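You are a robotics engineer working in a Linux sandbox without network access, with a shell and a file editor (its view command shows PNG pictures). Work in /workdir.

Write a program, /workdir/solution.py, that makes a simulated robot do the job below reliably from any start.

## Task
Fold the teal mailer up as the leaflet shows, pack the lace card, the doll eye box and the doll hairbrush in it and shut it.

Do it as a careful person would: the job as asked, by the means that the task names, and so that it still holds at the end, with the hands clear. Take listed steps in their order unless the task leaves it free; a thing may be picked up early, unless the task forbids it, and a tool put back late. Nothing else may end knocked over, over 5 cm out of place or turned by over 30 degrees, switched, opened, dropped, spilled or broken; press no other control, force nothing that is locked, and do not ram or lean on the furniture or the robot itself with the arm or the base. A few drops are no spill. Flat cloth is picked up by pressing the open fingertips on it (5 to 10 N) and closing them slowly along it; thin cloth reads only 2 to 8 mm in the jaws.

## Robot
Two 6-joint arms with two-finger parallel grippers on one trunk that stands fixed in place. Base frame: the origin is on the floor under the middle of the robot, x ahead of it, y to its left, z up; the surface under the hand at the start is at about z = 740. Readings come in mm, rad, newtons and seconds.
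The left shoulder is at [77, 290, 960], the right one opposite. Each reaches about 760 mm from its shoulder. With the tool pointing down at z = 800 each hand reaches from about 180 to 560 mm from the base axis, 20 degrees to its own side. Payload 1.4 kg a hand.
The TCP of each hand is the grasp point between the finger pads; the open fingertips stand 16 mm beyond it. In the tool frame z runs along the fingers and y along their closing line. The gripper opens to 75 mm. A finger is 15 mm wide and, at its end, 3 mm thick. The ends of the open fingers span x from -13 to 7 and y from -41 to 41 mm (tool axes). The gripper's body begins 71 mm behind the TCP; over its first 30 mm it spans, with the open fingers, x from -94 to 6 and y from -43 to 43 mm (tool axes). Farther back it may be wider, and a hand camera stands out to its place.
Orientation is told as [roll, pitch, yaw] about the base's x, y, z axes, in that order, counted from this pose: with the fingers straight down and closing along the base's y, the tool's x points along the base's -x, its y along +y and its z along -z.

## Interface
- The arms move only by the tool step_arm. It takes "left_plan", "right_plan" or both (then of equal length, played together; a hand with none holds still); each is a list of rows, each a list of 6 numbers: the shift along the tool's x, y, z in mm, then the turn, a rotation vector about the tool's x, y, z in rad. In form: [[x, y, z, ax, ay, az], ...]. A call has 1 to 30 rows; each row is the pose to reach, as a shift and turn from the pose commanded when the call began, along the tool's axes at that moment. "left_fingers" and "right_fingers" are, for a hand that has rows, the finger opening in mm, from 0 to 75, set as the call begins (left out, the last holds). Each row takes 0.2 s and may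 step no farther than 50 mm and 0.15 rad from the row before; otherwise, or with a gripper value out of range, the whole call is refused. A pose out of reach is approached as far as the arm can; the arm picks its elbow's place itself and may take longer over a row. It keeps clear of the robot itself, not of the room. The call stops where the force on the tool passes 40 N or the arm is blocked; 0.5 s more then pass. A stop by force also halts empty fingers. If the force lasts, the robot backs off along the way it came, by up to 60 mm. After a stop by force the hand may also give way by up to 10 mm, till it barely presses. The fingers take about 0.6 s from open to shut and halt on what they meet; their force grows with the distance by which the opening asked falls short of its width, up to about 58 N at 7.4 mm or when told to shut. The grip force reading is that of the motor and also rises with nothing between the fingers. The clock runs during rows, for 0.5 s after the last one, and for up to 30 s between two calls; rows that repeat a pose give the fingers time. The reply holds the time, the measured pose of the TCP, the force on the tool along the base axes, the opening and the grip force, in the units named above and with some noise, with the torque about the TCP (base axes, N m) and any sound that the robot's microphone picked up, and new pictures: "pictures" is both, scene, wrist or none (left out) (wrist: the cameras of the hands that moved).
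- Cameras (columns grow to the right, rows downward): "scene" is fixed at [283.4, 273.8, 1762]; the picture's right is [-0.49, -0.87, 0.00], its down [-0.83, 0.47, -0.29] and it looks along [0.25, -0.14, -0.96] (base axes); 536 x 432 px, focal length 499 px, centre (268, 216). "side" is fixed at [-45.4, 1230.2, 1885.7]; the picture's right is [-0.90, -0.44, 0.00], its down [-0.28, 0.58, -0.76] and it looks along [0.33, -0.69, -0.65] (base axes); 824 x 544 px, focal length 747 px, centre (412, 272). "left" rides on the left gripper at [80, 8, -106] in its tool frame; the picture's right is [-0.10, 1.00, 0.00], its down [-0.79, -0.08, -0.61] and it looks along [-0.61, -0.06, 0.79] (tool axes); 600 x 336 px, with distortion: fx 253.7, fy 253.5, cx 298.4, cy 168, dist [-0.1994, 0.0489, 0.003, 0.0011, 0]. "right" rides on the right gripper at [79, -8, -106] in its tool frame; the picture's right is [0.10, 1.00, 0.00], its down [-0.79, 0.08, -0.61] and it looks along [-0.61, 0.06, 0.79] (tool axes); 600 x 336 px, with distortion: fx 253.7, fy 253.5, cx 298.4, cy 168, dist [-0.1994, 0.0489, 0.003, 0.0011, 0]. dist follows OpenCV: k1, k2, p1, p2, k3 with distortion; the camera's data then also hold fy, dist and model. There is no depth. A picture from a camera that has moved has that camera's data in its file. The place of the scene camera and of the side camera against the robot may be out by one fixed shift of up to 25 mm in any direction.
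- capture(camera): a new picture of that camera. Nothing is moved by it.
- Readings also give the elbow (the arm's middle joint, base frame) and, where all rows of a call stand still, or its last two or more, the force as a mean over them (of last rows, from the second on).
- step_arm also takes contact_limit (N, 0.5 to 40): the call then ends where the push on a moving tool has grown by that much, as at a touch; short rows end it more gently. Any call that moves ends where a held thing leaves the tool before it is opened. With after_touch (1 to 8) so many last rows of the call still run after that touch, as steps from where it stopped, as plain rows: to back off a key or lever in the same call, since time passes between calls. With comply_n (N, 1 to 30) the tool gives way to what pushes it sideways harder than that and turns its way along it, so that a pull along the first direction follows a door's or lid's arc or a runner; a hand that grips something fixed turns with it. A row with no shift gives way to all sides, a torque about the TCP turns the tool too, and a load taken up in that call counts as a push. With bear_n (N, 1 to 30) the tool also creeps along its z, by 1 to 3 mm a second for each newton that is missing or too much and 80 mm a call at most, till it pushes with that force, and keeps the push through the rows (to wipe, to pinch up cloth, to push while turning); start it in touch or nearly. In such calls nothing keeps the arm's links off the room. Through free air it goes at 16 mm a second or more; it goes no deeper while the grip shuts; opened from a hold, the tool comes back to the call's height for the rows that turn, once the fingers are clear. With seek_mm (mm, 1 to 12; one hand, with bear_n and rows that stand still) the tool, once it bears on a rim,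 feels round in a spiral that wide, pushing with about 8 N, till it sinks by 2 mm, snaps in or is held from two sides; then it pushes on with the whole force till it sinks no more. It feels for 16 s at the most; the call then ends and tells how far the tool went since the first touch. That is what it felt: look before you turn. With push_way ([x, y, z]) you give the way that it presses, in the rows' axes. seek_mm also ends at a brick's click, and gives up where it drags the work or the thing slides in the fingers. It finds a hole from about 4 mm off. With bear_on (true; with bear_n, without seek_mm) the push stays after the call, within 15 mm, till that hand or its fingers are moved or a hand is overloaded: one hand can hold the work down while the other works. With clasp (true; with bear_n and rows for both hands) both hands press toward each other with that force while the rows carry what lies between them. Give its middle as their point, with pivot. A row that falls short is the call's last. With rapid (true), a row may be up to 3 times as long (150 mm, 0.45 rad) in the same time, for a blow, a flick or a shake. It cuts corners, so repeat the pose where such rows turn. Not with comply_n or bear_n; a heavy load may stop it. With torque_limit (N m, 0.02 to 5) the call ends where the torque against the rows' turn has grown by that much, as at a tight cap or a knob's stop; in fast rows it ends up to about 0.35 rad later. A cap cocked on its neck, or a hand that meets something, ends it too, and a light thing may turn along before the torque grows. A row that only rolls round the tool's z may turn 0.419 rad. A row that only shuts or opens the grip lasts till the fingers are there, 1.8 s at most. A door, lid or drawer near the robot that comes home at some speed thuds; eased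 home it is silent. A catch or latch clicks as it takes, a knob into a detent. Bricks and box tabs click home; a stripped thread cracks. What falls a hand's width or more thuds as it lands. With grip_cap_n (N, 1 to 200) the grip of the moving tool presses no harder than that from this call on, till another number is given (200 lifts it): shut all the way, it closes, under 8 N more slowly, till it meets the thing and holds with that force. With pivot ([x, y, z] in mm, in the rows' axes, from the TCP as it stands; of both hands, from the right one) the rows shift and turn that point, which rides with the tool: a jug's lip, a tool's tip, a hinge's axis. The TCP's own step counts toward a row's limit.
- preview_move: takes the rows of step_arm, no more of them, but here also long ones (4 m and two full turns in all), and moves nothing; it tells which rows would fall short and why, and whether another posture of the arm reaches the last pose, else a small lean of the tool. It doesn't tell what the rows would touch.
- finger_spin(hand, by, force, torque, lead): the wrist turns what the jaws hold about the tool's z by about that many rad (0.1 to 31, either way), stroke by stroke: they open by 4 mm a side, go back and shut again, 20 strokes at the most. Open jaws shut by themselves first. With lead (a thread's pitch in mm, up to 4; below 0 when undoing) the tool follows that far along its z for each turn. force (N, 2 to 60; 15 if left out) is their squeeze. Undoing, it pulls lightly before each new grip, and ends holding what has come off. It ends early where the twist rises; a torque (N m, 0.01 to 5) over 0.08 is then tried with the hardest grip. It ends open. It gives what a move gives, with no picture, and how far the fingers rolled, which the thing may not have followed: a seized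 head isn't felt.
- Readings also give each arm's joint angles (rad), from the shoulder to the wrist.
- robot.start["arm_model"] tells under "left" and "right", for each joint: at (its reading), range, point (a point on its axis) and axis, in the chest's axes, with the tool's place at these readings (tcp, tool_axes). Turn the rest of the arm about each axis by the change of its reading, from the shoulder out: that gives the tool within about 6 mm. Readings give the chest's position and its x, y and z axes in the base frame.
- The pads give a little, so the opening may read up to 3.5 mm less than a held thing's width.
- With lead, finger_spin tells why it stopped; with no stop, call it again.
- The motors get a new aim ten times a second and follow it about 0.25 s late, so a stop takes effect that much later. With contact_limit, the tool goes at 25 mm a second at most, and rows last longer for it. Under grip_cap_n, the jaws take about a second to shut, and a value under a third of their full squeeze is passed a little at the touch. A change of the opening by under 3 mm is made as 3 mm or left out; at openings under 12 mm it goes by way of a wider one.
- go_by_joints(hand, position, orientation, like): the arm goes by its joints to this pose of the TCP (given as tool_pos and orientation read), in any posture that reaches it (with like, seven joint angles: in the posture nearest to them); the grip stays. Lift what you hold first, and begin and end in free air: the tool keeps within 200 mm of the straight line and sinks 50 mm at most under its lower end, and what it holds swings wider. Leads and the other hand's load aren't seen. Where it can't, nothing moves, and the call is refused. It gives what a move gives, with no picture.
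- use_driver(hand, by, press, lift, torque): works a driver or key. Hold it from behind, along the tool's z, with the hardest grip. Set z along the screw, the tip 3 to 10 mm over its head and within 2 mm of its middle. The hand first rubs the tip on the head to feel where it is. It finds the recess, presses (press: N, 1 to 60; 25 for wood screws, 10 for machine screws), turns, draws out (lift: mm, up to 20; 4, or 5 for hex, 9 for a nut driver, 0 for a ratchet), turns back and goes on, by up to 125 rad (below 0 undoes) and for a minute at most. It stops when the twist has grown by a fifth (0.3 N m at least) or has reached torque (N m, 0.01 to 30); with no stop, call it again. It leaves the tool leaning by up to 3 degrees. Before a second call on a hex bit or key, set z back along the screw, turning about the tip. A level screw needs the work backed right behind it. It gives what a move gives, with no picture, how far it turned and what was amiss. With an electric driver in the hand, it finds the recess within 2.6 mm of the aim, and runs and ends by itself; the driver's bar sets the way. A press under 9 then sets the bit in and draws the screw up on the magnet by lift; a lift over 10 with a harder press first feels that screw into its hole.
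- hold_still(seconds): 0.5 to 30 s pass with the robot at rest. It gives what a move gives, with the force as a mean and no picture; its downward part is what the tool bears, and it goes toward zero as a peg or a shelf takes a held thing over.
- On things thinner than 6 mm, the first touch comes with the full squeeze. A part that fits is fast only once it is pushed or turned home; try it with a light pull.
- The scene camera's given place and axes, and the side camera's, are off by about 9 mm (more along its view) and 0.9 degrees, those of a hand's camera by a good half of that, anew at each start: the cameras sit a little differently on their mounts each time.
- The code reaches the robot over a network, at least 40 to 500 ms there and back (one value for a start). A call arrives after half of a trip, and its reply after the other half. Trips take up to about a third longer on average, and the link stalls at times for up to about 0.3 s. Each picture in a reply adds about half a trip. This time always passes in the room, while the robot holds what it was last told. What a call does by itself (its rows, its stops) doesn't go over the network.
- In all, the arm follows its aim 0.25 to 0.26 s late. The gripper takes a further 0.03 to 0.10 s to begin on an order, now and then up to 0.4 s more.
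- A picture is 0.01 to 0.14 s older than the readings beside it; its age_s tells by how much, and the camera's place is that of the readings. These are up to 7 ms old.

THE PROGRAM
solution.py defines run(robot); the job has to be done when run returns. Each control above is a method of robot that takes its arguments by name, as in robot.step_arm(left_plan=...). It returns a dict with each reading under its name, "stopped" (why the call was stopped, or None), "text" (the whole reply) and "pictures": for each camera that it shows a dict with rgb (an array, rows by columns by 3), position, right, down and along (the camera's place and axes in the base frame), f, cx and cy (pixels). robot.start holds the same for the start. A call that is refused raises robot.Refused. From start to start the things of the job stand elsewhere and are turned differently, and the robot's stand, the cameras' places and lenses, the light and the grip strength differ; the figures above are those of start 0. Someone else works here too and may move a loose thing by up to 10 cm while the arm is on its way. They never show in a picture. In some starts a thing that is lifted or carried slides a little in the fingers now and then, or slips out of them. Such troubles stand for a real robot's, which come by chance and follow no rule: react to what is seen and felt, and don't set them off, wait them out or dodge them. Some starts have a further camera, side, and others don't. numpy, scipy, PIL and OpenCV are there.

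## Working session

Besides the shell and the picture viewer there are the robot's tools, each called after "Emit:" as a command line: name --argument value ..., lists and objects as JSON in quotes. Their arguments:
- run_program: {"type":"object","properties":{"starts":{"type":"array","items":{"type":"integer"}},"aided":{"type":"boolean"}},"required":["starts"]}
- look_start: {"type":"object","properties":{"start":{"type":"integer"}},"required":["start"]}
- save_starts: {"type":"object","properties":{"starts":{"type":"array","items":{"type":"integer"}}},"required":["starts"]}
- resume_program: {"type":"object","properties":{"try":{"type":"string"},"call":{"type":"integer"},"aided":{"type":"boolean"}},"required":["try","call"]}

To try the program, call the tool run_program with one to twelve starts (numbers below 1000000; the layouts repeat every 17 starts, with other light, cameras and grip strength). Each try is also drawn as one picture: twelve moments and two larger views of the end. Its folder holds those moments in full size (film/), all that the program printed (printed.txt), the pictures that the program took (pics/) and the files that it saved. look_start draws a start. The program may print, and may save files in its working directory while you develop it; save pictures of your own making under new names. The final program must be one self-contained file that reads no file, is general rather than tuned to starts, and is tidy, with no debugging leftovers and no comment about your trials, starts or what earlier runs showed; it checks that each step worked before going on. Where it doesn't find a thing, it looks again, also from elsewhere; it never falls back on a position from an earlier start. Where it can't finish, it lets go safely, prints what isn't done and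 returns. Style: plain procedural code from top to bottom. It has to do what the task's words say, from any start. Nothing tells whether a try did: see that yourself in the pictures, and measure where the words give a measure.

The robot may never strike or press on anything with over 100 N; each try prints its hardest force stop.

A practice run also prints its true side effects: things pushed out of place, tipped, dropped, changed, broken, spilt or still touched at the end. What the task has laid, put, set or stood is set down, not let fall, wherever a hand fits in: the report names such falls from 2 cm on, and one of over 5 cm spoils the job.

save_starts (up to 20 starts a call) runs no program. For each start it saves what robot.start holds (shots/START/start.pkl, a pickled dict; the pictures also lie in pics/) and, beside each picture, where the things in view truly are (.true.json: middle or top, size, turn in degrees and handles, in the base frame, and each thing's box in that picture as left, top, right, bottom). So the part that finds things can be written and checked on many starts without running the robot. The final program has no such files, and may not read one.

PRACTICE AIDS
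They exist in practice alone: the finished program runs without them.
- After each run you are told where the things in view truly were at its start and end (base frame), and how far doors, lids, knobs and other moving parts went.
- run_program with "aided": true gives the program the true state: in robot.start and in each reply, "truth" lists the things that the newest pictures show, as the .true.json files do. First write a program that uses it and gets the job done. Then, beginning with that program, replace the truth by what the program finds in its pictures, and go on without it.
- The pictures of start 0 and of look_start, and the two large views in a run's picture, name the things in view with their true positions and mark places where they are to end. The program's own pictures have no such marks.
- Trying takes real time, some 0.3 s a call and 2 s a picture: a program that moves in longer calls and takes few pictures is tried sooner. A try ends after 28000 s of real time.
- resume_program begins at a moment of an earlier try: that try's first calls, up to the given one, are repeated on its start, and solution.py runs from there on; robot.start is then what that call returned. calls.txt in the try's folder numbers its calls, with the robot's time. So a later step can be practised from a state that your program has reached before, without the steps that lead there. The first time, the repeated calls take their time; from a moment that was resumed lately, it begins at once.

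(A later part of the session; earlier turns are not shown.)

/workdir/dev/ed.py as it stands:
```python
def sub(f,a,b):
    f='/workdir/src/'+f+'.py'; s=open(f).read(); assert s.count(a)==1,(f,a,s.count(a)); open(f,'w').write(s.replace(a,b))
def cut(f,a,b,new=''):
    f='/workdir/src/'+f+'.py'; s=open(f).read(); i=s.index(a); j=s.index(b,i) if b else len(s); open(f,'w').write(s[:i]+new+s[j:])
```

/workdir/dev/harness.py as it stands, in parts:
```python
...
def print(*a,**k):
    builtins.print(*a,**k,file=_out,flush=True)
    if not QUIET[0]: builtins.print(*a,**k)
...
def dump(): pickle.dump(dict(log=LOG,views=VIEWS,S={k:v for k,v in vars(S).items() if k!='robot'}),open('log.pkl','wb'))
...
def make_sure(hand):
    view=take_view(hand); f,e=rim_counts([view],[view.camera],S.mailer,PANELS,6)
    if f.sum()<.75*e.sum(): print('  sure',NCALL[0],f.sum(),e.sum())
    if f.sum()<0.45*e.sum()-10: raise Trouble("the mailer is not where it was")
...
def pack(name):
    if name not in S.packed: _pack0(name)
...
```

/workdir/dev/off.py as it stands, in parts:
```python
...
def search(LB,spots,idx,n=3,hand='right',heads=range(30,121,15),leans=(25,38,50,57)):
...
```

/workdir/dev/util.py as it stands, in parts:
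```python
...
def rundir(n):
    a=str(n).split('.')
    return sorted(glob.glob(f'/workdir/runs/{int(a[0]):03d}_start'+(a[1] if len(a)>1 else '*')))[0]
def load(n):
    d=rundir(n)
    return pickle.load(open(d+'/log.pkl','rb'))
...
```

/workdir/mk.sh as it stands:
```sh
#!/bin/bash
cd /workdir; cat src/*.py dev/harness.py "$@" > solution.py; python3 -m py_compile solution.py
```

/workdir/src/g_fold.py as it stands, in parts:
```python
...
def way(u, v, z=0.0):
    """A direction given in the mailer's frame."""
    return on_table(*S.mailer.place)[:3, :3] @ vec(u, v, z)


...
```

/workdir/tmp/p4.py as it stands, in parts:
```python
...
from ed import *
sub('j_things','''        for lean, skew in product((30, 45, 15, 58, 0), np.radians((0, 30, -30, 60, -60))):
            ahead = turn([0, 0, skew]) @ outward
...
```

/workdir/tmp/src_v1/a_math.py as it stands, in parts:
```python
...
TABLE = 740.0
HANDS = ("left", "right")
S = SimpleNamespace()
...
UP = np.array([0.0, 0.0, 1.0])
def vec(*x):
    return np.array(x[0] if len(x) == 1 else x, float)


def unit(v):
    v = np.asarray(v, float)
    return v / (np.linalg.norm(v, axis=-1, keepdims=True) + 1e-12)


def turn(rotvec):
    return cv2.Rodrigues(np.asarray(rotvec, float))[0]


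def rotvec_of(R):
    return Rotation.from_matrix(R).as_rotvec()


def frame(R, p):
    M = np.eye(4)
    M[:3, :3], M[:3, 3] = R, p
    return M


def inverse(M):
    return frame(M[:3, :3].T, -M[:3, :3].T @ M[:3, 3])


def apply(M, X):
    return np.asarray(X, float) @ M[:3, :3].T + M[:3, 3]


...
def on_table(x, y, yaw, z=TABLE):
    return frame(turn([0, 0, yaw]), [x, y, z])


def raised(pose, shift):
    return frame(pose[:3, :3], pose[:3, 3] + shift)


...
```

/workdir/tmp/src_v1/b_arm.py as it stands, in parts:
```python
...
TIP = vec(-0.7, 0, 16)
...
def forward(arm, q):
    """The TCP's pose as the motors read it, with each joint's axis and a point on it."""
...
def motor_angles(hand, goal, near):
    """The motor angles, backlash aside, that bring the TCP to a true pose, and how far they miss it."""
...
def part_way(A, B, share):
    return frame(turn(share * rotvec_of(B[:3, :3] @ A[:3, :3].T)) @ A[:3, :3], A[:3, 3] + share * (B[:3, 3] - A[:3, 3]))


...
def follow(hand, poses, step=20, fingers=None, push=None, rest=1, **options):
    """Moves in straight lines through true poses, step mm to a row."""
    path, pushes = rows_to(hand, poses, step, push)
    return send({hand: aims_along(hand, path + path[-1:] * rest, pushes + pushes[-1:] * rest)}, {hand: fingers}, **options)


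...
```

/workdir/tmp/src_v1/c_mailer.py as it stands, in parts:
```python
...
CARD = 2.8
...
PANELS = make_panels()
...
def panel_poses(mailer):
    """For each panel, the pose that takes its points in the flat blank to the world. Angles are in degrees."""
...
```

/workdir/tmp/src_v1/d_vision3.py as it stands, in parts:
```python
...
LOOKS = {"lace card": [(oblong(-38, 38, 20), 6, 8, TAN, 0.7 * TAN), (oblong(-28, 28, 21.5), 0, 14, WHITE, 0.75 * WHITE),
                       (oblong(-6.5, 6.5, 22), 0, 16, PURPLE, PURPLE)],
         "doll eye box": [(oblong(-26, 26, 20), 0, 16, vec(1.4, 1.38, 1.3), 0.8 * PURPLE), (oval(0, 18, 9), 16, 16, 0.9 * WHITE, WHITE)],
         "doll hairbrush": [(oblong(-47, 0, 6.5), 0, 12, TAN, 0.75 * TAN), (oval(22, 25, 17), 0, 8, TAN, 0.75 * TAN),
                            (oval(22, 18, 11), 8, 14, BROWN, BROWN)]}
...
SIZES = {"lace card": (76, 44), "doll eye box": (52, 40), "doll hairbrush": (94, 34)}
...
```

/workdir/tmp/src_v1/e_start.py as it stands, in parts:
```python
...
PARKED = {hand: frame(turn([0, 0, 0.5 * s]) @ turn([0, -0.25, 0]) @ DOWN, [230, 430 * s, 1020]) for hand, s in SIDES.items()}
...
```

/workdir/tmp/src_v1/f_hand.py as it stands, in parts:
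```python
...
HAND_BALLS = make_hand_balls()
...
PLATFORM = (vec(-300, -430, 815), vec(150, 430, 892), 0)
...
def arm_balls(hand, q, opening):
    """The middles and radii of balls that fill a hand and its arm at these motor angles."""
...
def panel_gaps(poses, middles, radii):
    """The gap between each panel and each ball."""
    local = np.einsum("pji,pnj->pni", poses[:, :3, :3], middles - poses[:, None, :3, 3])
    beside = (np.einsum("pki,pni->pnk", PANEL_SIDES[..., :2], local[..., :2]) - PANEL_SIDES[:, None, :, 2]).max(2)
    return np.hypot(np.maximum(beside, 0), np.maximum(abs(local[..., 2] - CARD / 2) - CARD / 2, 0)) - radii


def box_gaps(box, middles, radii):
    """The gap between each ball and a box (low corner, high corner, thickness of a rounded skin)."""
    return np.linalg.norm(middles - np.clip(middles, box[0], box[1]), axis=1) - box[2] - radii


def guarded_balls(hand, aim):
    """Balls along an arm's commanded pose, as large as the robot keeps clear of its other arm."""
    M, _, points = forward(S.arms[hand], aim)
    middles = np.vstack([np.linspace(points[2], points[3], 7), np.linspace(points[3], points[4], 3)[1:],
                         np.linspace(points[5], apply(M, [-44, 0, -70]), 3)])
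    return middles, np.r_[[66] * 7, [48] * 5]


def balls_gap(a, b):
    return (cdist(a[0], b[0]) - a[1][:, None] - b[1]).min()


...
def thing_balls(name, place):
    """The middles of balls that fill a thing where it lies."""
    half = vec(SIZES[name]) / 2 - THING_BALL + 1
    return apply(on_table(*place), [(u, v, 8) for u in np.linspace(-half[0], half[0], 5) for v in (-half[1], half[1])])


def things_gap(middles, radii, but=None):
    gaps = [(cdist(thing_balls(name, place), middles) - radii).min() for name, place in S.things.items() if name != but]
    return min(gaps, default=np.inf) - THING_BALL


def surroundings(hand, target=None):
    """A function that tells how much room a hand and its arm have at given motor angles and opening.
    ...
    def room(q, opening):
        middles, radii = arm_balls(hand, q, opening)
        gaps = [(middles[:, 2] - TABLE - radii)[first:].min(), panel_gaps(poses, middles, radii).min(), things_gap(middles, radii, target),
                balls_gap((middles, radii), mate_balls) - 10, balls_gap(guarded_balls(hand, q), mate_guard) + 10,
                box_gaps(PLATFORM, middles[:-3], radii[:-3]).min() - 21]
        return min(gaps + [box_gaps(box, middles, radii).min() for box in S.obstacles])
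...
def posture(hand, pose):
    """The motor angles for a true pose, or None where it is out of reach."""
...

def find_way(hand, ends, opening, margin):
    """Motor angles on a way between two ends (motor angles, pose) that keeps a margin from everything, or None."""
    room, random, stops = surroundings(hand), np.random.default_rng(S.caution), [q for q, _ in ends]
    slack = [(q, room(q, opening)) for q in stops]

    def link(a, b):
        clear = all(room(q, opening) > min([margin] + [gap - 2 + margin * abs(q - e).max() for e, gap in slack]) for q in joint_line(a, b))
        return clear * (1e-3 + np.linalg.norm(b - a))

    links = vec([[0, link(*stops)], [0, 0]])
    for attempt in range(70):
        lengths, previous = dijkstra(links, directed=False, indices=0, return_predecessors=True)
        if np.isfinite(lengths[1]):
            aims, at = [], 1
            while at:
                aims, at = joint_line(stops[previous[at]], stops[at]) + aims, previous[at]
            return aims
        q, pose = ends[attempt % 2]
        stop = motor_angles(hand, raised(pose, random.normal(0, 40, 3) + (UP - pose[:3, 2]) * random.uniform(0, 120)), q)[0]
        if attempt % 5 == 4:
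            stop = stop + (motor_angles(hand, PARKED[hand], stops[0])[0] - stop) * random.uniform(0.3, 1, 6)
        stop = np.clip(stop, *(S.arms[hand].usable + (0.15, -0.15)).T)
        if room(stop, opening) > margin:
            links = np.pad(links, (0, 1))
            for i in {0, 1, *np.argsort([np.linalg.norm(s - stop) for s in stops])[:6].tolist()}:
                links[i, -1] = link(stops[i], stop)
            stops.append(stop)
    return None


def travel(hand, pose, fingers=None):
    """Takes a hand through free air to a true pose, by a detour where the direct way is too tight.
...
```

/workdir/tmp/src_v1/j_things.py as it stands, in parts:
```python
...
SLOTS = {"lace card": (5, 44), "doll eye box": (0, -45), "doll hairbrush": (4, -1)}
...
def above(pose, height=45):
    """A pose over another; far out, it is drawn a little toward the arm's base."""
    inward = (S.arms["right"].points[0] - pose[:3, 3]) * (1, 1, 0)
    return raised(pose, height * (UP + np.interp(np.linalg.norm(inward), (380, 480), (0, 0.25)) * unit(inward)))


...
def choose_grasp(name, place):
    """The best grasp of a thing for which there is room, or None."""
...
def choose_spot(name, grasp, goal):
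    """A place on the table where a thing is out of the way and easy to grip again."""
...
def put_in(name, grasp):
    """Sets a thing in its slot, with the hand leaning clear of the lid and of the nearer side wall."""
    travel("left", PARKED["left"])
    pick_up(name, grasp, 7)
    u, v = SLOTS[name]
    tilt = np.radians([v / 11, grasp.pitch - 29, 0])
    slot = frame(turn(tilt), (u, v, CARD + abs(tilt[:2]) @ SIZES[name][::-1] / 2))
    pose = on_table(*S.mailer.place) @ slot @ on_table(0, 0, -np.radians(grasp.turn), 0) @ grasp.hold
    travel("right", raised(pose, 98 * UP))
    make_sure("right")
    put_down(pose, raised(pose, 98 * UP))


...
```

```bash
cd /workdir && python3 - <<'EOF'
import sys; sys.path.insert(0,'dev')
from ed import *
sub('f_hand','''def find_way(hand, ends, opening, margin):''','''def detours(hand, ends):
    """Yields motor angles by way of which a hand might go; if it carries something, first those straight over the two ends."""
    random = np.random.default_rng(S.caution)
    for height, (q, pose) in product((20, 40, 60, 80) if len(S.arms[hand].load) else (), ends):
        yield motor_angles(hand, raised(pose, height * UP), q)[0]
    for attempt in range(70):
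        q, pose = ends[attempt % 2]
        stop = motor_angles(hand, raised(pose, random.normal(0, 40, 3) + (UP - pose[:3, 2]) * random.uniform(0, 120)), q)[0]
        if attempt % 5 == 4:
            stop = stop + (motor_angles(hand, PARKED[hand], ends[0][0])[0] - stop) * random.uniform(0.3, 1, 6)
        yield stop


def find_way(hand, ends, opening, margin):''')
sub('f_hand','room, random, stops = surroundings(hand), np.random.default_rng(S.caution), [q for q, _ in ends]','room, stops = surroundings(hand), [q for q, _ in ends]')
sub('f_hand','''    for attempt in range(70):
        lengths,''','''    for stop in detours(hand, ends):
        lengths,''')
sub('f_hand','''            return aims
        q, pose = ends[attempt % 2]
        stop = motor_angles(hand, raised(pose, random.normal(0, 40, 3) + (UP - pose[:3, 2]) * random.uniform(0, 120)), q)[0]
        if attempt % 5 == 4:
            stop = stop + (motor_angles(hand, PARKED[hand], stops[0])[0] - stop) * random.uniform(0.3, 1, 6)
''','''            return aims
''')
EOF
sed -n '/^def detours/,/^def travel/p' src/f_hand.py
cat > tmp/q12.py <<'EOF'
# carried paths, offline: from each pick of a run
exec(open('/workdir/dev/off.py').read())
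I=lambda x:','.join('%d'%round(v) for v in x)
for run,ck,name in (('129.1017',871,'lace card'),('129.1017',761,'lace card'),('129.1015',768,'doll hairbrush'),('112.142',842,'doll eye box')):
    vars(S).update(pickle.load(open(rundir(run)+f'/ck_{ck}.pkl','rb'))); S.caution=0
    L=S.arms['left']; L.q=L.aim=posture('left',PARKED['left'])
    grasp=choose_grasp(name,S.things[name]); place=S.things[name]
    if grasp is None: print('no grasp'); continue
    pose=on_table(*place)@grasp.hold; arm=S.arms['right']
    if grasp.cost==0:
        u,v=SLOTS[name]; tilt=np.radians([v/11,grasp.pitch-29,0]); slot=frame(turn(tilt),(u,v,CARD+abs(tilt[:2])@SIZES[name][::-1]/2))
        goal=raised(on_table(*S.mailer.place)@slot@on_table(0,0,-np.radians(grasp.turn),0)@grasp.hold,98*UP)
    else: goal=above(on_table(*choose_spot(name,grasp,S.mailer.place))@grasp.hold)
    arm.load=apply(inverse(pose),thing_balls(name,S.things.pop(name))); arm.q=posture('right',above(pose)); t=time.time()
    aims=find_way('right',[(arm.q,above(pose)),(posture('right',goal),goal)],grasp.width,22)
    print(run,name,grasp.cost,'%.1fs'%(time.time()-t),I(apply(above(pose),TIP)),'|',*[I(apply(forward(arm,q)[0],TIP)-(0,0,740)) for q in aims or []])
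EOF
python3 tmp/q12.py
```

```text
def detours(hand, ends):
    """Yields motor angles by way of which a hand might go; if it carries something, first those straight over the two ends."""
    random = np.random.default_rng(S.caution)
    for height, (q, pose) in product((20, 40, 60, 80) if len(S.arms[hand].load) else (), ends):
        yield motor_angles(hand, raised(pose, height * UP), q)[0]
    for attempt in range(70):
        q, pose = ends[attempt % 2]
        stop = motor_angles(hand, raised(pose, random.normal(0, 40, 3) + (UP - pose[:3, 2]) * random.uniform(0, 120)), q)[0]
        if attempt % 5 == 4:
            stop = stop + (motor_angles(hand, PARKED[hand], ends[0][0])[0] - stop) * random.uniform(0.3, 1, 6)
        yield stop


def find_way(hand, ends, opening, margin):
    """Motor angles on a way between two ends (motor angles, pose) that keeps a margin from everything, or None."""
    room, stops = surroundings(hand), [q for q, _ in ends]
    slack = [(q, room(q, opening)) for q in stops]

    def link(a, b):
        clear = all(room(q, opening) > min([margin] + [gap - 2 + margin * abs(q - e).max() for e, gap in slack]) for q in joint_line(a, b))
        return clear * (1e-3 + np.linalg.norm(b - a))

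    links = vec([[0, link(*stops)], [0, 0]])
    for stop in detours(hand, ends):
        lengths, previous = dijkstra(links, directed=False, indices=0, return_predecessors=True)
        if np.isfinite(lengths[1]):
            aims, at = [], 1
            while at:
                aims, at = joint_line(stops[previous[at]], stops[at]) + aims, previous[at]
            return aims
        stop = np.clip(stop, *(S.arms[hand].usable + (0.15, -0.15)).T)
        if room(stop, opening) > margin:
            links = np.pad(links, (0, 1))
            for i in {0, 1, *np.argsort([np.linalg.norm(s - stop) for s in stops])[:6].tolist()}:
                links[i, -1] = link(stops[i], stop)
            stops.append(stop)
    return None


def travel(hand, pose, fingers=None):
129.1017 lace card 0.0 0.1s 396,-98,790 | 401,-105,68 400,-122,85 397,-139,102 393,-156,119 386,-174,136 377,-190,153 366,-207,170 353,-222,187 338,-237,204 321,-251,221 333,-237,229 345,-221,237 356,-205,245 365,-187,252 374,-168,259 381,-148,265 387,-128,271 391,-106,276 394,-84,281 396,-62,285 396,-39,289 394,-16,293 391,8,296 386,31,299 379,54,301 370,77,303 360,99,305 349,121,306 335,142,307 345,145,287 353,147,266 361,148,244 369,148,222 376,146,200 381,143,178 386,139,155 391,133,133 394,126,111
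129.1017 lace card 5.371428571428571 0.2s 488,-98,797 | 492,-101,87 488,-112,112 483,-123,136 476,-134,160 467,-145,184 457,-155,208 457,-151,192 456,-146,177 455,-141,163 453,-136,149 451,-130,136 448,-125,124 444,-120,113 439,-115,102 434,-110,93 429,-105,84 422,-100,77 416,-96,71 408,-92,65 400,-89,62Traceback (most recent call last):
  File "/workdir/tmp/q12.py", line 7, in <module>
    grasp=choose_grasp(name,S.things[name]); place=S.things[name]
                            ~~~~~~~~^^^^^^
KeyError: 'doll hairbrush'
```

```bash
cd /workdir && cat > tmp/mkcases.py <<'EOF'
exec(open('/workdir/dev/off.py').read())
import re
cases=[]
for d in sorted(glob.glob('runs/129_start*')+glob.glob('runs/118_start*')):
    L=open(d+'/out.txt').read().split('\n'); last=None
    for l in L:
        m=re.search(r'ck (\d+)',l)
        if m: last=int(m[1])
        if 'pick[' in l and last:
            st=pickle.load(open(f'{d}/ck_{last}.pkl','rb')); n=int(re.search(r'pick\[(\d+)',l)[1]); cases.append((d,last,n,l))
out=[]
for d in sorted({c[0] for c in cases}):
    log=pickle.load(open(d+'/log.pkl','rb'))['log']; E={e['n']:e for e in log}
    for _,ck,n,l in [c for c in cases if c[0]==d]:
        if E[n]['r']['right_grip_width']<5 or E[n+1]['r'].get('stopped'): continue
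        st=pickle.load(open(f'{d}/ck_{ck}.pkl','rb')); name={'card':'lace card',' box':'doll eye box','rush':'doll hairbrush'}[re.search(r'(card| box|rush):',l)[1]]
        k=n+1; start=E[n]['goal']['right']; goal=E[k]['goal']['right']
        T=[t for e in log[:n] for t in e['r'].get('truth',[]) if t['name']==name and t['centre'][2]<755]
        m=[t for e in log[:n] for t in e['r'].get('truth',[]) if t['name']=='teal mailer'][-1]
        off=st['mailer'].place[:2]-m['centre'][:2]
        place=vec(*(T[-1]['centre'][:2]+off),np.radians(T[-1]['yaw']))
        st['things'].pop(name,None); st.pop('sightings',None)
        out.append((d[5:],n,name,st,E[n]['q'],E[n]['aim'],start,goal,apply(inverse(raised(start,-45*UP)),thing_balls(name,place)),E[n]['r']['right_grip_width']))
pickle.dump(out,open('tmp/carry.pkl','wb')); print(len(out))
EOF
python3 tmp/mkcases.py
cat > tmp/q12.py <<'EOF'
exec(open('/workdir/dev/off.py').read())
from multiprocessing import Pool
if len(sys.argv)>1: exec(open(sys.argv[1]).read())
def one(c):
    run,n,name,st,q,aim,start,goal,load,w=c; vars(S).update(st); S.caution=0
    for h in HANDS: S.arms[h].q=q[h]; S.arms[h].aim=aim[h]
    arm=S.arms['right']; arm.load=load; t=time.time(); end=posture('right',goal)
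    for margin in (22,15,9):
        aims=find_way('right',[(arm.q,start),(end,goal)],w,margin)
        if aims: break
    P=vec([apply(forward(arm,q)[0],TIP) for q in [arm.q]+aims]); a,b=P[0,:2],P[-1,:2]; e=unit(b-a+1e-6)
    side=np.linalg.norm(P[:,:2]-(a+np.outer(np.clip((P[:,:2]-a)@e,0,np.linalg.norm(b-a)),e)),axis=1).max()
    return run,n,name,margin,P[:,2].max()-TABLE,side,time.time()-t,apply(goal,TIP)[2]-TABLE>80
R=Pool(4).map(one,pickle.load(open('tmp/carry.pkl','rb')))
for inn in (True,False):
    r=[x for x in R if x[-1]==inn]; A=vec([x[3:7] for x in r]); print('in' if inn else 'aside',len(r),'margin<22',(A[:,0]<22).sum(),'height',np.percentile(A[:,1],(10,50,75,90,100)),'side',np.percentile(A[:,2],(50,75,90,100)),'t',np.percentile(A[:,3],(50,100)))
EOF
cat > tmp/old_detours.py <<'EOF'
_d=detours
def detours(hand,ends):
    for i,s in enumerate(_d(hand,ends)):
        if i>=8: yield s
EOF
nproc; python3 tmp/q12.py tmp/old_detours.py; python3 tmp/q12.py
```

```text
133
2
in 66 margin<22 0 height [235.2 244.1 324.4 469.5 474.4] side [190.3 230.7 275.7 422.9] t [0.3 0.9]
aside 67 margin<22 0 height [ 47.9  59.5 177.6 272.  489.2] side [  7.5  31.2 116.3 239. ] t [0.1 0.7]
in 66 margin<22 0 height [235.5 347.7 474.1 541.5 568.2] side [116.4 180.4 246.4 422.9] t [0.8 1.6]
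aside 67 margin<22 0 height [ 47.9  59.5 120.4 268.7 392.9] side [  6.6  18.4  70.1 239. ] t [0.1 1.5]
```

```bash
cd /workdir && cat > tmp/q13.py <<'EOF'
exec(open('/workdir/dev/off.py').read())
I=lambda x:','.join('%d'%round(v) for v in x)
names=list(PANELS)
for c in [c for c in pickle.load(open('tmp/carry.pkl','rb')) if apply(c[7],TIP)[2]>820][:40:5]:
    run,n,name,st,q,aim,start,goal,load,w=c; vars(S).update(st)
    for h in HANDS: S.arms[h].q=q[h]; S.arms[h].aim=aim[h]
    arm=S.arms['right']; arm.load=load; room=surroundings('right'); P=vec(list(panel_poses(S.mailer).values()))
    print(run,name,I(apply(start,TIP)),I(apply(goal,TIP)),'back %d lid %d'%(S.mailer.angles['back'],S.mailer.angles['lid']))
    for up,back in ((0,0),(15,0),(15,15),(15,30),(30,30),(30,45)):
        out=[]
        for v in (0,-40,-80,-120,-160):
            pose=raised(goal,way(-back,v,up)); qq=posture('right',pose)
            if qq is None: out.append('-'); continue
            m,r=arm_balls('right',qq,w); G=panel_gaps(P,m,r); i,j=np.unravel_index(G.argmin(),G.shape)
            out.append('%d(%s %d b%d pl%d)'%(room(qq,w),names[i],G.min(),j,box_gaps(PLATFORM,m[:-3],r[:-3]).min()-21))
        print('   ',up,back,*out)
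print(len(HAND_BALLS))
EOF
python3 tmp/q13.py
```

```text
118_start154 lace card 515,-98,789 393,116,851 back 89 lid 0
    0 0 9(lid 9 b92 pl64) 9(lid 9 b92 pl63) 9(lid 9 b92 pl63) 9(lid 9 b92 pl63) 9(right wing 9 b92 pl63)
    15 0 10(lid 10 b92 pl68) 10(lid 10 b92 pl68) 10(lid 10 b92 pl68) 10(lid 10 b92 pl68) 10(right wing 10 b92 pl68)
    15 15 25(lid 25 b92 pl55) 25(lid 25 b92 pl55) 25(lid 25 b92 pl54) 25(lid 25 b92 pl54) 25(right wing 25 b92 pl54)
    15 30 40(lid 40 b92 pl42) 40(lid 40 b92 pl42) 40(lid 40 b92 pl41) 40(lid 40 b92 pl41) 40(right wing 40 b92 pl41)
    30 30 40(lid 40 b92 pl50) 40(lid 40 b92 pl50) 40(lid 40 b92 pl50) 40(lid 40 b92 pl50) 40(right wing 40 b92 pl50)
    30 45 39(lid 55 b92 pl39) 39(lid 55 b92 pl39) 39(lid 55 b92 pl39) 39(lid 55 b92 pl39) 39(right wing 55 b92 pl39)
118_start155 doll hairbrush 259,-108,790 403,73,846 back 88 lid 0
    0 0 4(tuck 4 b55 pl72) 4(tuck 4 b55 pl71) 4(tuck 4 b55 pl70) 11(right wing 11 b92 pl70) 15(right wing 15 b91 pl69)
    15 0 5(tuck 5 b55 pl76) 5(tuck 5 b55 pl75) 5(tuck 5 b55 pl74) 12(right wing 12 b92 pl74) 12(right wing 12 b91 pl73)
    15 15 20(tuck 20 b55 pl62) 20(tuck 20 b55 pl61) 20(tuck 20 b55 pl60) 27(right wing 27 b92 pl60) 27(right wing 27 b91 pl59)
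    15 30 35(tuck 35 b55 pl48) 35(tuck 35 b55 pl47) 35(tuck 35 b55 pl47) 40(front 40 b99 pl46) 42(right wing 42 b91 pl45)
    30 30 35(tuck 35 b55 pl55) 35(tuck 35 b55 pl55) 35(tuck 35 b55 pl54) 40(tuck 40 b55 pl53) 42(right wing 42 b91 pl53)
    30 45 43(tuck 50 b55 pl43) 42(tuck 50 b55 pl42) 42(tuck 50 b55 pl42) 41(tuck 54 b55 pl41) 40(front 54 b97 pl40)
118_start157 doll eye box 310,-272,790 390,31,847 back 89 lid 0
    0 0 18(tuck 18 b55 pl60) 18(tuck 18 b55 pl59) 19(tuck 19 b55 pl58) 34(right wing 34 b91 pl56) 43(right wing 43 b45 pl55)
    15 0 19(tuck 19 b55 pl65) 19(tuck 19 b55 pl63) 19(tuck 19 b55 pl62) 33(right wing 33 b91 pl61) 49(right wing 49 b91 pl60)
    15 15 34(tuck 34 b55 pl51) 34(tuck 34 b55 pl50) 34(tuck 34 b55 pl48) 47(right wing 48 b91 pl47) 46(right wing 61 b91 pl46)
    15 30 37(front 42 b99 pl37) 36(right top 40 b100 pl36) 35(right top 40 b99 pl35) 34(front 48 b99 pl34) 33(right wing 73 b91 pl33)
    30 30 46(tuck 49 b55 pl46) 45(tuck 49 b55 pl45) 44(tuck 49 b55 pl44) 43(front 57 b99 pl43) 42(right wing 74 b91 pl42)
    30 45 34(front 55 b99 pl34) 33(right top 55 b98 pl33) 33(right top 54 b99 pl33) 32(front 55 b99 pl32) 31(front 82 b31 pl31)
118_start159 lace card 354,-130,790 394,115,847 back 88 lid 0
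    0 0 15(tuck 15 b54 pl63) 15(tuck 15 b54 pl63) 15(tuck 15 b54 pl63) 15(tuck 15 b55 pl63) 16(right wing 16 b99 pl63)
    15 0 16(tuck 16 b54 pl67) 16(tuck 16 b54 pl67) 16(tuck 16 b54 pl67) 16(tuck 16 b55 pl67) 17(right wing 17 b99 pl67)
    15 15 31(tuck 31 b54 pl53) 31(tuck 31 b54 pl53) 31(tuck 31 b54 pl53) 31(tuck 31 b55 pl54) 32(right wing 32 b99 pl54)
    15 30 40(front 41 b91 pl40) 40(front 41 b91 pl40) 40(front 41 b91 pl40) 38(right top 38 b99 pl40) 40(right top 40 b100 pl40)
    30 30 46(tuck 46 b54 pl48) 46(tuck 46 b54 pl48) 46(tuck 46 b54 pl48) 46(tuck 46 b55 pl48) 47(right wing 47 b99 pl48)
    30 45 36(front 55 b91 pl36) 37(front 55 b91 pl37) 37(front 55 b91 pl37) 37(right top 53 b99 pl37) 37(right top 55 b100 pl37)
118_start160 doll hairbrush 612,-114,790 376,72,846 back 89 lid -1
    0 0 1(lid 1 b100 pl46) 1(lid 1 b100 pl46) 1(lid 1 b100 pl47) 1(right wing 1 b100 pl48) 7(right wing 7 b100 pl48)
    15 0 1(lid 1 b100 pl51) 1(lid 1 b100 pl51) 1(lid 1 b100 pl52) 1(right wing 1 b100 pl53) 2(right wing 2 b100 pl53)
    15 15 16(lid 16 b100 pl37) 16(lid 16 b100 pl38) 16(lid 16 b100 pl38) 16(right wing 16 b100 pl39) 17(right wing 17 b100 pl40)
    15 30 24(lid 31 b100 pl24) 25(lid 31 b100 pl25) 26(lid 31 b100 pl26) 26(right wing 31 b100 pl26) 27(right wing 31 b100 pl27)
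    30 30 31(lid 31 b100 pl34) 31(lid 31 b100 pl34) 31(lid 31 b100 pl35) 31(right wing 31 b100 pl35) 32(right wing 32 b100 pl36)
    30 45 24(lid 46 b100 pl24) 24(lid 46 b100 pl24) 25(lid 46 b100 pl25) 25(right wing 46 b100 pl25) 26(right wing 47 b100 pl26)
118_start162 doll eye box 502,-170,790 390,30,847 back 88 lid 0
    0 0 21(tuck 21 b55 pl59) 21(tuck 21 b55 pl59) 21(tuck 21 b55 pl58) 30(right wing 30 b100 pl57) 45(right wing 45 b45 pl56)
    15 0 21(tuck 21 b55 pl64) 21(tuck 21 b55 pl63) 22(tuck 22 b55 pl63) 29(right wing 29 b100 pl62) 46(right wing 46 b100 pl61)
    15 15 36(tuck 36 b55 pl50) 36(tuck 36 b55 pl49) 37(tuck 37 b55 pl49) 43(right wing 43 b100 pl48) 47(right wing 57 b100 pl47)
    15 30 37(front 43 b92 pl37) 36(right top 40 b99 pl36) 36(right top 39 b100 pl36) 35(front 49 b92 pl35) 34(right wing 70 b100 pl34)
    30 30 45(tuck 52 b55 pl45) 45(tuck 52 b55 pl45) 44(tuck 52 b55 pl44) 43(front 58 b92 pl43) 43(right wing 70 b100 pl43)
    30 45 34(front 55 b92 pl34) 33(right top 55 b99 pl33) 33(right top 54 b100 pl33) 32(front 55 b92 pl32) 32(front 82 b31 pl32)
118_start164 lace card 524,-155,790 393,116,847 back 88 lid 0
    0 0 11(lid 11 b99 pl62) 11(lid 11 b99 pl62) 11(lid 11 b99 pl62) 11(right wing 11 b99 pl62) 11(right wing 11 b99 pl62)
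    15 0 11(lid 11 b99 pl66) 11(lid 11 b99 pl67) 11(lid 11 b99 pl67) 11(right wing 11 b99 pl67) 11(right wing 11 b99 pl67)
    15 15 26(lid 26 b99 pl53) 26(lid 26 b99 pl53) 26(lid 26 b99 pl53) 26(right wing 26 b99 pl53) 26(right wing 26 b99 pl53)
    15 30 39(lid 41 b99 pl39) 39(lid 41 b99 pl39) 39(lid 41 b99 pl39) 38(right top 38 b99 pl40) 40(right top 40 b100 pl40)
    30 30 42(lid 42 b99 pl47) 42(lid 42 b99 pl47) 42(lid 42 b99 pl48) 42(right wing 42 b99 pl48) 41(right wing 41 b99 pl48)
    30 45 36(front 55 b91 pl36) 36(front 55 b91 pl36) 36(front 55 b91 pl36) 36(right top 53 b99 pl36) 36(front 55 b91 pl36)
118_start165 doll hairbrush 474,-162,790 403,70,846 back 89 lid 0
    0 0 3(tuck 3 b55 pl72) 3(tuck 3 b55 pl72) 3(tuck 3 b55 pl72) 7(right wing 7 b92 pl73) 12(right wing 12 b91 pl73)
    15 0 3(tuck 3 b55 pl76) 3(tuck 3 b55 pl76) 3(tuck 3 b55 pl76) 7(right wing 7 b92 pl77) 8(right wing 8 b91 pl77)
    15 15 18(tuck 18 b55 pl62) 18(tuck 18 b55 pl62) 18(tuck 18 b55 pl62) 22(right wing 22 b92 pl63) 22(right wing 22 b91 pl63)
    15 30 33(tuck 33 b55 pl48) 33(tuck 33 b55 pl48) 33(tuck 33 b55 pl48) 37(right wing 37 b92 pl49) 37(right wing 37 b91 pl49)
    30 30 34(tuck 34 b55 pl55) 34(tuck 34 b55 pl55) 34(tuck 34 b55 pl56) 37(right wing 37 b92 pl56) 37(right wing 37 b91 pl56)
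    30 45 43(tuck 49 b55 pl43) 43(tuck 49 b55 pl43) 43(tuck 49 b55 pl43) 44(right wing 52 b92 pl44) 44(right wing 52 b91 pl44)
91
```

```bash
cd /workdir && python3 - <<'EOF'
import sys; sys.path.insert(0,'dev')
from ed import *
sub('f_hand','''    """Yields motor angles by way of which a hand might go; if it carries something, first those straight over the two ends."""
    random = np.random.default_rng(S.caution)
    for height, (q, pose) in product((20, 40, 60, 80) if len(S.arms[hand].load) else (), ends):
        yield motor_angles(hand, raised(pose, height * UP), q)[0]
''','''    """Yields motor angles by way of which a hand might go; if it carries something, first low ones near the direct way."""
    random = np.random.default_rng(S.caution)
    for aside, share, height in product((0, 45, 90, 140) if len(S.arms[hand].load) else (), (0, 1, 0.5), (0, 70)):
        pose = part_way(ends[0][1], ends[1][1], share)
        shift = aside * unit((S.arms[hand].points[0] - pose[:3, 3]) * (1, 1, 0)) + max(TABLE + 60 + height - pose[2, 3], 0) * UP
        yield motor_angles(hand, raised(pose, shift), ends[0][0] + share * (ends[1][0] - ends[0][0]))[0]
''')
EOF
sed -i "s/    arm=S.arms\['right'\]; arm.load=load; t=time.time(); end=posture/    goal=raised(goal,way(-25,0,10)) if apply(goal,TIP)[2]>820 else goal\n&/" tmp/q12.py; sed -i 's/if i>=8/if i>=24/' tmp/old_detours.py; python3 tmp/q12.py tmp/old_detours.py; python3 tmp/q12.py
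```

```text
in 66 margin<22 0 height [245.4 255.5 338.7 448.  476.5] side [190.3 230.  272.7 419.6] t [0.4 1.1]
aside 67 margin<22 0 height [ 47.9  59.5 177.6 272.  489.2] side [  7.5  31.2 116.3 239. ] t [0.1 0.8]
in 66 margin<22 1 height [118.7 133.1 256.3 476.5 563.6] side [ 86.2 134.  203.9 419.6] t [0.8 7.6]
aside 67 margin<22 0 height [ 47.9  59.5 117.2 258.4 392.9] side [  7.2  18.5  60.3 239. ] t [0.1 2.5]
```

```bash
cd /workdir && cat > tmp/q14.py <<'EOF'
exec(open('/workdir/dev/off.py').read())
I=lambda x:','.join('%d'%round(v) for v in x)
names=list(PANELS); k=0
def why(q,w):
    m,r=arm_balls('right',q,w); P=vec(list(panel_poses(S.mailer).values())); G=panel_gaps(P,m,r); i,j=np.unravel_index(G.argmin(),G.shape)
    mate=S.arms['left']
    g={names[i]+'.%d'%j:G.min(),'table':(m[:,2]-TABLE-r).min(),'things':things_gap(m,r),'mate':balls_gap((m,r),arm_balls('left',mate.q,mate.opening))-10,'guard':balls_gap(guarded_balls('right',q),guarded_balls('left',mate.aim))+10,'plat':box_gaps(PLATFORM,m[:-3],r[:-3]).min()-21}
    g.update({'ob%d'%i:box_gaps(b,m,r).min() for i,b in enumerate(S.obstacles)}); a=min(g,key=g.get); return '%s:%d'%(a,g[a])
for c in pickle.load(open('tmp/carry.pkl','rb')):
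    run,n,name,st,q,aim,start,goal,load,w=c; vars(S).update(st); S.caution=0
    for h in HANDS: S.arms[h].q=q[h]; S.arms[h].aim=aim[h]
    arm=S.arms['right']; arm.load=load
    goal=raised(goal,way(-25,0,10)) if apply(goal,TIP)[2]>820 else goal; end=posture('right',goal)
    aims=find_way('right',[(arm.q,start),(end,goal)],w,22)
    P=vec([apply(forward(arm,q)[0],TIP) for q in [arm.q]+(aims or [])])
    if aims is None or P[:,2].max()>TABLE+170:
        print(run,name,I(apply(start,TIP)),I(apply(goal,TIP)),'max',int(P[:,2].max()-TABLE),'ends',why(arm.q,w),why(end,w),'| line',*[why(x,w) for x in np.linspace(arm.q,end,7)[1:-1]]); k+=1
        if k>24: break
EOF
python3 tmp/q14.py
```

```text
118_start154 lace card 515,-98,789 368,117,861 max 178 ends right wing.81:7 lid.92:35 | line right wing.81:-9 tuck.83:-15 tuck.82:-22 tuck.69:-16 lid.92:2
118_start154 doll hairbrush 497,-342,790 356,73,856 max 447 ends ob1:35 plat:30 | line ob0:27 right wing.90:29 right wing.80:0 right wing.61:-10 lid.99:-5
118_start155 lace card 421,-91,790 535,-346,790 max 277 ends ob0:42 ob1:12 | line ob0:13 ob1:-7 ob1:-16 ob1:-11 ob1:-2
118_start155 lace card 534,-346,790 368,117,857 max 498 ends ob1:7 lid.91:36 | line ob0:24 right wing.90:33 right wing.79:12 tuck.82:-22 tuck.68:-16
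118_start156 lace card 519,-100,789 367,116,861 max 180 ends right wing.81:12 lid.92:35 | line right wing.81:-6 right wing.79:-15 tuck.82:-25 tuck.69:-15 lid.92:2
118_start156 doll eye box 553,-350,790 365,29,857 max 543 ends ob1:12 plat:39 | line ob0:26 ob0:36 right wing.81:12 right wing.63:-9 tuck.69:-9
118_start156 doll hairbrush 600,-38,790 379,70,856 max 450 ends right wing.90:7 lid.91:26 | line right wing.90:-9 lid.87:-6 tuck.84:-25 tuck.82:-16 lid.91:-10
118_start157 lace card 456,-309,790 370,116,857 max 245 ends table:42 front.91:36 | line things:46 right wing.81:49 right wing.53:-9 tuck.73:-10 tuck.54:-10
118_start158 lace card 508,-233,790 367,116,857 max 251 ends table:39 front.91:37 | line table:46 right wing.81:6 right wing.77:-11 tuck.73:-16 tuck.54:-10
118_start159 lace card 488,-89,788 514,-76,788 max 170 ends right wing.81:14 right wing.81:19 | line right wing.81:13 right wing.81:13 right wing.81:13 right wing.81:15 right wing.81:17
118_start159 lace card 514,-76,788 356,-131,788 max 381 ends right wing.88:17 right wing.67:31 | line right wing.81:2 right wing.81:-15 right wing.76:-13 right wing.72:-13 right wing.68:-3
118_start159 doll eye box 623,-111,790 363,30,857 max 556 ends ob3:13 plat:37 | line right wing.90:10 right wing.88:-4 tuck.83:-16 tuck.73:-15 tuck.54:-2
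118_start160 doll eye box 476,-91,794 453,-134,794 max 286 ends right wing.81:5 right wing.49:22 | line right wing.81:1 right wing.65:0 right wing.65:4 right wing.65:13 right wing.51:18
118_start160 doll hairbrush 612,-114,790 351,72,856 max 563 ends table:38 lid.100:26 | line right wing.90:9 right wing.88:0 tuck.83:-23 tuck.71:-16 lid.100:-4
118_start161 lace card 499,-95,788 353,-125,788 max 378 ends right wing.81:10 right wing.67:30 | line right wing.81:-8 right wing.63:-10 right wing.73:-13 right wing.69:-15 right wing.68:2
118_start161 doll hairbrush 500,-166,790 353,72,856 max 245 ends ob0:33 plat:28 | line right wing.77:6 right wing.77:-12 tuck.73:-13 tuck.67:-11 lid.99:-4
118_start162 lace card 600,-211,790 371,116,857 max 256 ends ob0:30 lid.92:36 | line things:38 right wing.88:8 lid.81:0 tuck.82:-26 tuck.55:-10
118_start163 lace card 550,-346,790 368,117,857 max 476 ends ob1:8 lid.91:36 | line ob0:24 right wing.90:26 right wing.79:14 tuck.82:-23 tuck.68:-16
118_start163 doll hairbrush 636,-70,790 380,75,860 max 46 ends right wing.90:19 lid.91:26 | line right wing.90:-22 lid.88:-8 tuck.84:-27 tuck.82:-22 tuck.66:-9
118_start164 lace card 524,-155,790 368,116,857 max 250 ends table:40 lid.99:36 | line right wing.81:0 right wing.80:-15 tuck.82:-25 tuck.85:-15 lid.99:-1
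118_start165 doll eye box 548,-298,790 365,31,857 max 554 ends table:39 plat:39 | line table:50 right wing.81:45 right wing.81:-6 right wing.99:-10 tuck.55:-8
129_start1012 lace card 600,-210,790 367,116,857 max 256 ends ob0:33 lid.91:36 | line things:37 right wing.88:7 tuck.84:0 tuck.82:-27 tuck.55:-10
129_start1012 doll hairbrush 653,-91,799 437,-145,799 max 282 ends table:35 table:42 | line right wing.90:32 right wing.90:-3 right wing.90:5 table:35 table:38
129_start1012 doll hairbrush 396,-135,790 353,71,856 max 253 ends right wing.69:31 plat:28 | line right wing.55:8 right wing.54:5 right top.100:-3 lid.99:9 lid.99:23
129_start1013 lace card 548,-348,790 368,118,857 max 476 ends ob1:12 lid.91:37 | line ob0:24 right wing.90:23 right wing.87:13 tuck.82:-23 tuck.68:-16
```

```bash
cd /workdir && cat > tmp/d1.py <<'EOF'
_d=detours
def detours(hand,ends):
    (qa,A),(qb,B)=ends
    for aside,(q,pose),x,height in product((0,45,90,135),ends,(A[0,3],B[0,3]),(60,130)):
        yield motor_angles(hand,frame(pose[:3,:3],(x,min(A[1,3],B[1,3])-aside,TABLE+height)),q)[0]
    for i,s in enumerate(_d(hand,ends)):
        if i>=24: yield s
EOF
cat > tmp/d2.py <<'EOF'
_d=detours
def detours(hand,ends):
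    (qa,A),(qb,B)=ends
    for y,(q,pose),height in product((A[1,3],B[1,3],*(S.mailer.place[1]-vec(210,250,290,330))),ends,(65,135)):
        yield motor_angles(hand,frame(pose[:3,:3],(pose[0,3],y,TABLE+height)),q)[0]
    for i,s in enumerate(_d(hand,ends)):
        if i>=24: yield s
EOF
python3 tmp/q12.py tmp/d1.py; python3 tmp/q12.py tmp/d2.py
```

```text
in 66 margin<22 0 height [127.4 250.5 449.6 482.5 554.9] side [101.2 145.4 174.9 240.2] t [1.9 6.1]
aside 67 margin<22 0 height [ 47.9  58.6  90.7 137.3 277.8] side [  7.4  21.7  53.5 116.2] t [0.1 2.1]
in 66 margin<22 0 height [125.4 245.  251.4 453.4 498.9] side [ 96.1 130.3 171.2 419.6] t [1.1 3.4]
aside 67 margin<22 0 height [ 47.9  58.6  83.4 131.  282.2] side [  7.5  31.5  73.4 233.6] t [0.  2.1]
```

```bash
cd /workdir && cat > tmp/q15.py <<'EOF'
src=open('tmp/q14.py').read().split("for c in pickle")[0]; exec(src)
C=pickle.load(open('tmp/carry.pkl','rb'))
for key in (('118_start158','lace card'),('118_start165','doll eye box')):
    c=[c for c in C if (c[0],c[2])==key and apply(c[7],TIP)[2]>820][0]
    run,n,name,st,q,aim,start,goal,load,w=c; vars(S).update(st); S.caution=0
    for h in HANDS: S.arms[h].q=q[h]; S.arms[h].aim=aim[h]
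    arm=S.arms['right']; arm.load=load; print(key,I(apply(start,TIP)),S.station,S.things, 'turn',np.degrees(np.linalg.norm(rotvec_of(start[:3,:3]@goal[:3,:3].T))))
    for lab,pose in (('start',start),('end',goal)):
      for h in (135,):
        print(lab,h)
        for y in range(-100,-300,-40):
            row=[]
            for x in range(340,560,35):
                qq,miss=motor_angles('right',frame(pose[:3,:3],(x,y,TABLE+h)),arm.q); row.append('%-18s'%(why(qq,w) if miss<1 else '-'))
            print(y,*row)
EOF
python3 tmp/q15.py
```

```text
('118_start158', 'lace card') 508,-233,790 [ 472. -352.] {'doll eye box': array([ 668.4, -171.6,    2.1]), 'doll hairbrush': array([ 592.1, -206.9,    4.6])} turn 32.30043804515765
start 135
-100 plat:44            right wing.99:23   right wing.100:-2  right wing.96:0    right wing.43:2    right wing.53:24   right wing.65:56  
-140 plat:44            right wing.100:44  right wing.100:25  right wing.33:25   right wing.49:28   right wing.65:45   right wing.65:67  
-180 plat:44            right wing.100:75  right wing.100:64  right wing.45:56   right wing.45:62   right wing.77:78   right wing.81:92  
-220 plat:44            plat:76            right wing.55:86   right wing.55:84   right wing.55:94   things:99          ob3:79            
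-260 plat:44            plat:76            ob0:93             ob0:93             ob0:93             ob3:87             ob3:54            
end 135
-100 plat:27            right wing.100:24  right wing.100:2   right wing.27:-3   right wing.53:4    right wing.65:34   right wing.90:22  
-140 plat:27            right wing.100:51  right wing.45:37   right wing.49:25   right wing.53:25   right wing.65:43   right wing.90:50  
-180 plat:27            plat:58            right wing.45:68   right wing.49:65   right wing.81:60   right wing.81:66   right wing.81:84  
-220 plat:27            plat:58            plat:90            right wing.73:102  right wing.81:100  ob3:97             ob3:66            
-260 plat:27            plat:58            plat:90            ob0:95             ob0:95             ob3:87             ob3:52            
('118_start165', 'doll eye box') 548,-298,790 [ 520. -403.] {'doll hairbrush': array([ 635.3, -166.2,    4.7])} turn 20.94720891035281
start 135
-100 plat:35            right wing.91:29   right wing.93:11   right wing.41:-5   right wing.53:15   right wing.90:34   right wing.90:3   
-140 plat:35            right wing.45:51   right wing.47:33   right wing.53:20   right wing.65:27   right wing.90:38   right wing.90:13  
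-180 plat:35            plat:66            right wing.61:69   right wing.81:54   right wing.81:53   right wing.90:53   right wing.90:35  
-220 plat:35            plat:66            right wing.77:99   right wing.81:88   right wing.81:86   right wing.90:86   right wing.90:73  
-260 plat:35            plat:66            plat:100           table:114          table:114          table:114          right wing.90:113 
end 135
-100 plat:27            right wing.91:26   right wing.91:1    right wing.37:-3   right wing.53:3    right wing.65:33   right wing.90:18  
-140 plat:27            right wing.91:51   right wing.45:31   right wing.49:21   right wing.65:23   right wing.65:41   right wing.90:40  
-180 plat:27            plat:58            right wing.59:62   right wing.81:58   right wing.81:51   right wing.81:59   right wing.90:78  
-220 plat:27            plat:58            plat:91            right wing.73:89   right wing.81:90   right wing.81:94   things:103        
-260 plat:27            plat:58            plat:91            table:113          table:113          table:113          things:110        
```

```bash
cd /workdir && cat > tmp/d2.py <<'EOF'
_d=detours
def detours(hand,ends):
    (qa,A),(qb,B)=ends
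    for y,(q,pose),height in product((A[1,3],*range(0,-300,-60)),ends,(65,130)):
        yield motor_angles(hand,frame(pose[:3,:3],(pose[0,3],y,TABLE+height)),q)[0]
    for i,s in enumerate(_d(hand,ends)):
        if i>=24: yield s
EOF
cat > tmp/d1.py <<'EOF'
_d=detours
def detours(hand,ends):
    (qa,A),(qb,B)=ends
    for y,(q,pose),height in product((0,A[1,3],*range(-60,-300,-60)),ends,(130,)):
        yield motor_angles(hand,frame(pose[:3,:3],(pose[0,3],y,TABLE+height)),q)[0]
    for i,s in enumerate(_d(hand,ends)):
        if i>=24: yield s
EOF
python3 tmp/q12.py tmp/d1.py; python3 tmp/q12.py tmp/d2.py
```

```text
in 66 margin<22 0 height [119.  125.4 132.1 137.7 465. ] side [110.3 159.1 186.6 419.6] t [0.3 1.6]
aside 67 margin<22 0 height [ 47.9  59.5  95.5 121.8 213.8] side [  7.5  46.   85.4 209.6] t [0.1 0.9]
in 66 margin<22 0 height [118.8 126.2 133.7 350.7 571.8] side [110.3 156.8 186.6 291.7] t [0.6 2.6]
aside 67 margin<22 0 height [ 47.9  57.9  81.1 122.5 277.5] side [  7.5  31.1  85.2 162.7] t [0.1 1.2]
```

```bash
cd /workdir && python3 - <<'EOF'
import sys; sys.path.insert(0,'dev')
from ed import *
cut('f_hand','def detours(hand, ends):','    for attempt in range(70):','''def detours(hand, ends):
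    """Yields motor angles by way of which a hand might go; if it carries something, first low ones beside the mailer."""
    random = np.random.default_rng(S.caution)
    if len(S.arms[hand].load):
        for y, (q, pose) in product(np.insert(S.mailer.place[1] - np.arange(72, 320, 60), 1, ends[0][1][1, 3]), ends):
            yield motor_angles(hand, frame(pose[:3, :3], (pose[0, 3], y, TABLE + 130)), q)[0]
''')
sub('j_things','''    travel("right", raised(pose, 98 * UP))
    make_sure("right")
''','''    travel("right", raised(pose, way(-25, 0, 108)))
    make_sure("right")
    follow("right", [raised(pose, 98 * UP)], step=9)
''')
EOF
python3 tmp/q12.py; python3 - <<'EOF'
exec(open('/workdir/dev/off.py').read())
# platform margin of the staging pose
C=pickle.load(open('tmp/carry.pkl','rb')); out=[]
for c in C:
    run,n,name,st,q,aim,start,goal,load,w=c; vars(S).update(st)
    if apply(goal,TIP)[2]<820: continue
    for h in HANDS: S.arms[h].q=q[h]; S.arms[h].aim=aim[h]
    S.arms['right'].load=load; qq=posture('right',raised(goal,way(-25,0,10))); out.append(surroundings('right')(qq,w))
print(np.sort(out).round())
EOF
```

```text
in 66 margin<22 0 height [119.  125.2 131.9 137.5 465. ] side [110.3 161.  191.6 419.6] t [0.3 1.7]
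aside 67 margin<22 0 height [ 47.9  59.5 115.8 124.4 214. ] side [  7.5  49.6 101.1 264. ] t [0.1 1. ]
[26. 26. 26. 26. 27. 28. 28. 28. 28. 28. 29. 29. 29. 29. 29. 29. 29. 29. 30. 30. 30. 31. 32. 35. 35. 35. 35. 35. 36. 36. 36. 36. 36. 36. 36. 36. 36. 36. 36. 37. 37. 37. 37. 37. 37. 37. 37. 37. 37.
 37. 37. 38. 38. 38. 38. 38. 38. 38. 38. 39. 39. 39. 39. 39. 40. 40.]
```

```bash
cd /workdir && cat > dev/x.py <<'EOF'
RESUME=('129_start1017',871); QUIET[0]=False
def main():
    for name in LOOKS: pack(name)
EOF
./mk.sh dev/x.py
```

```text
(no output)
```

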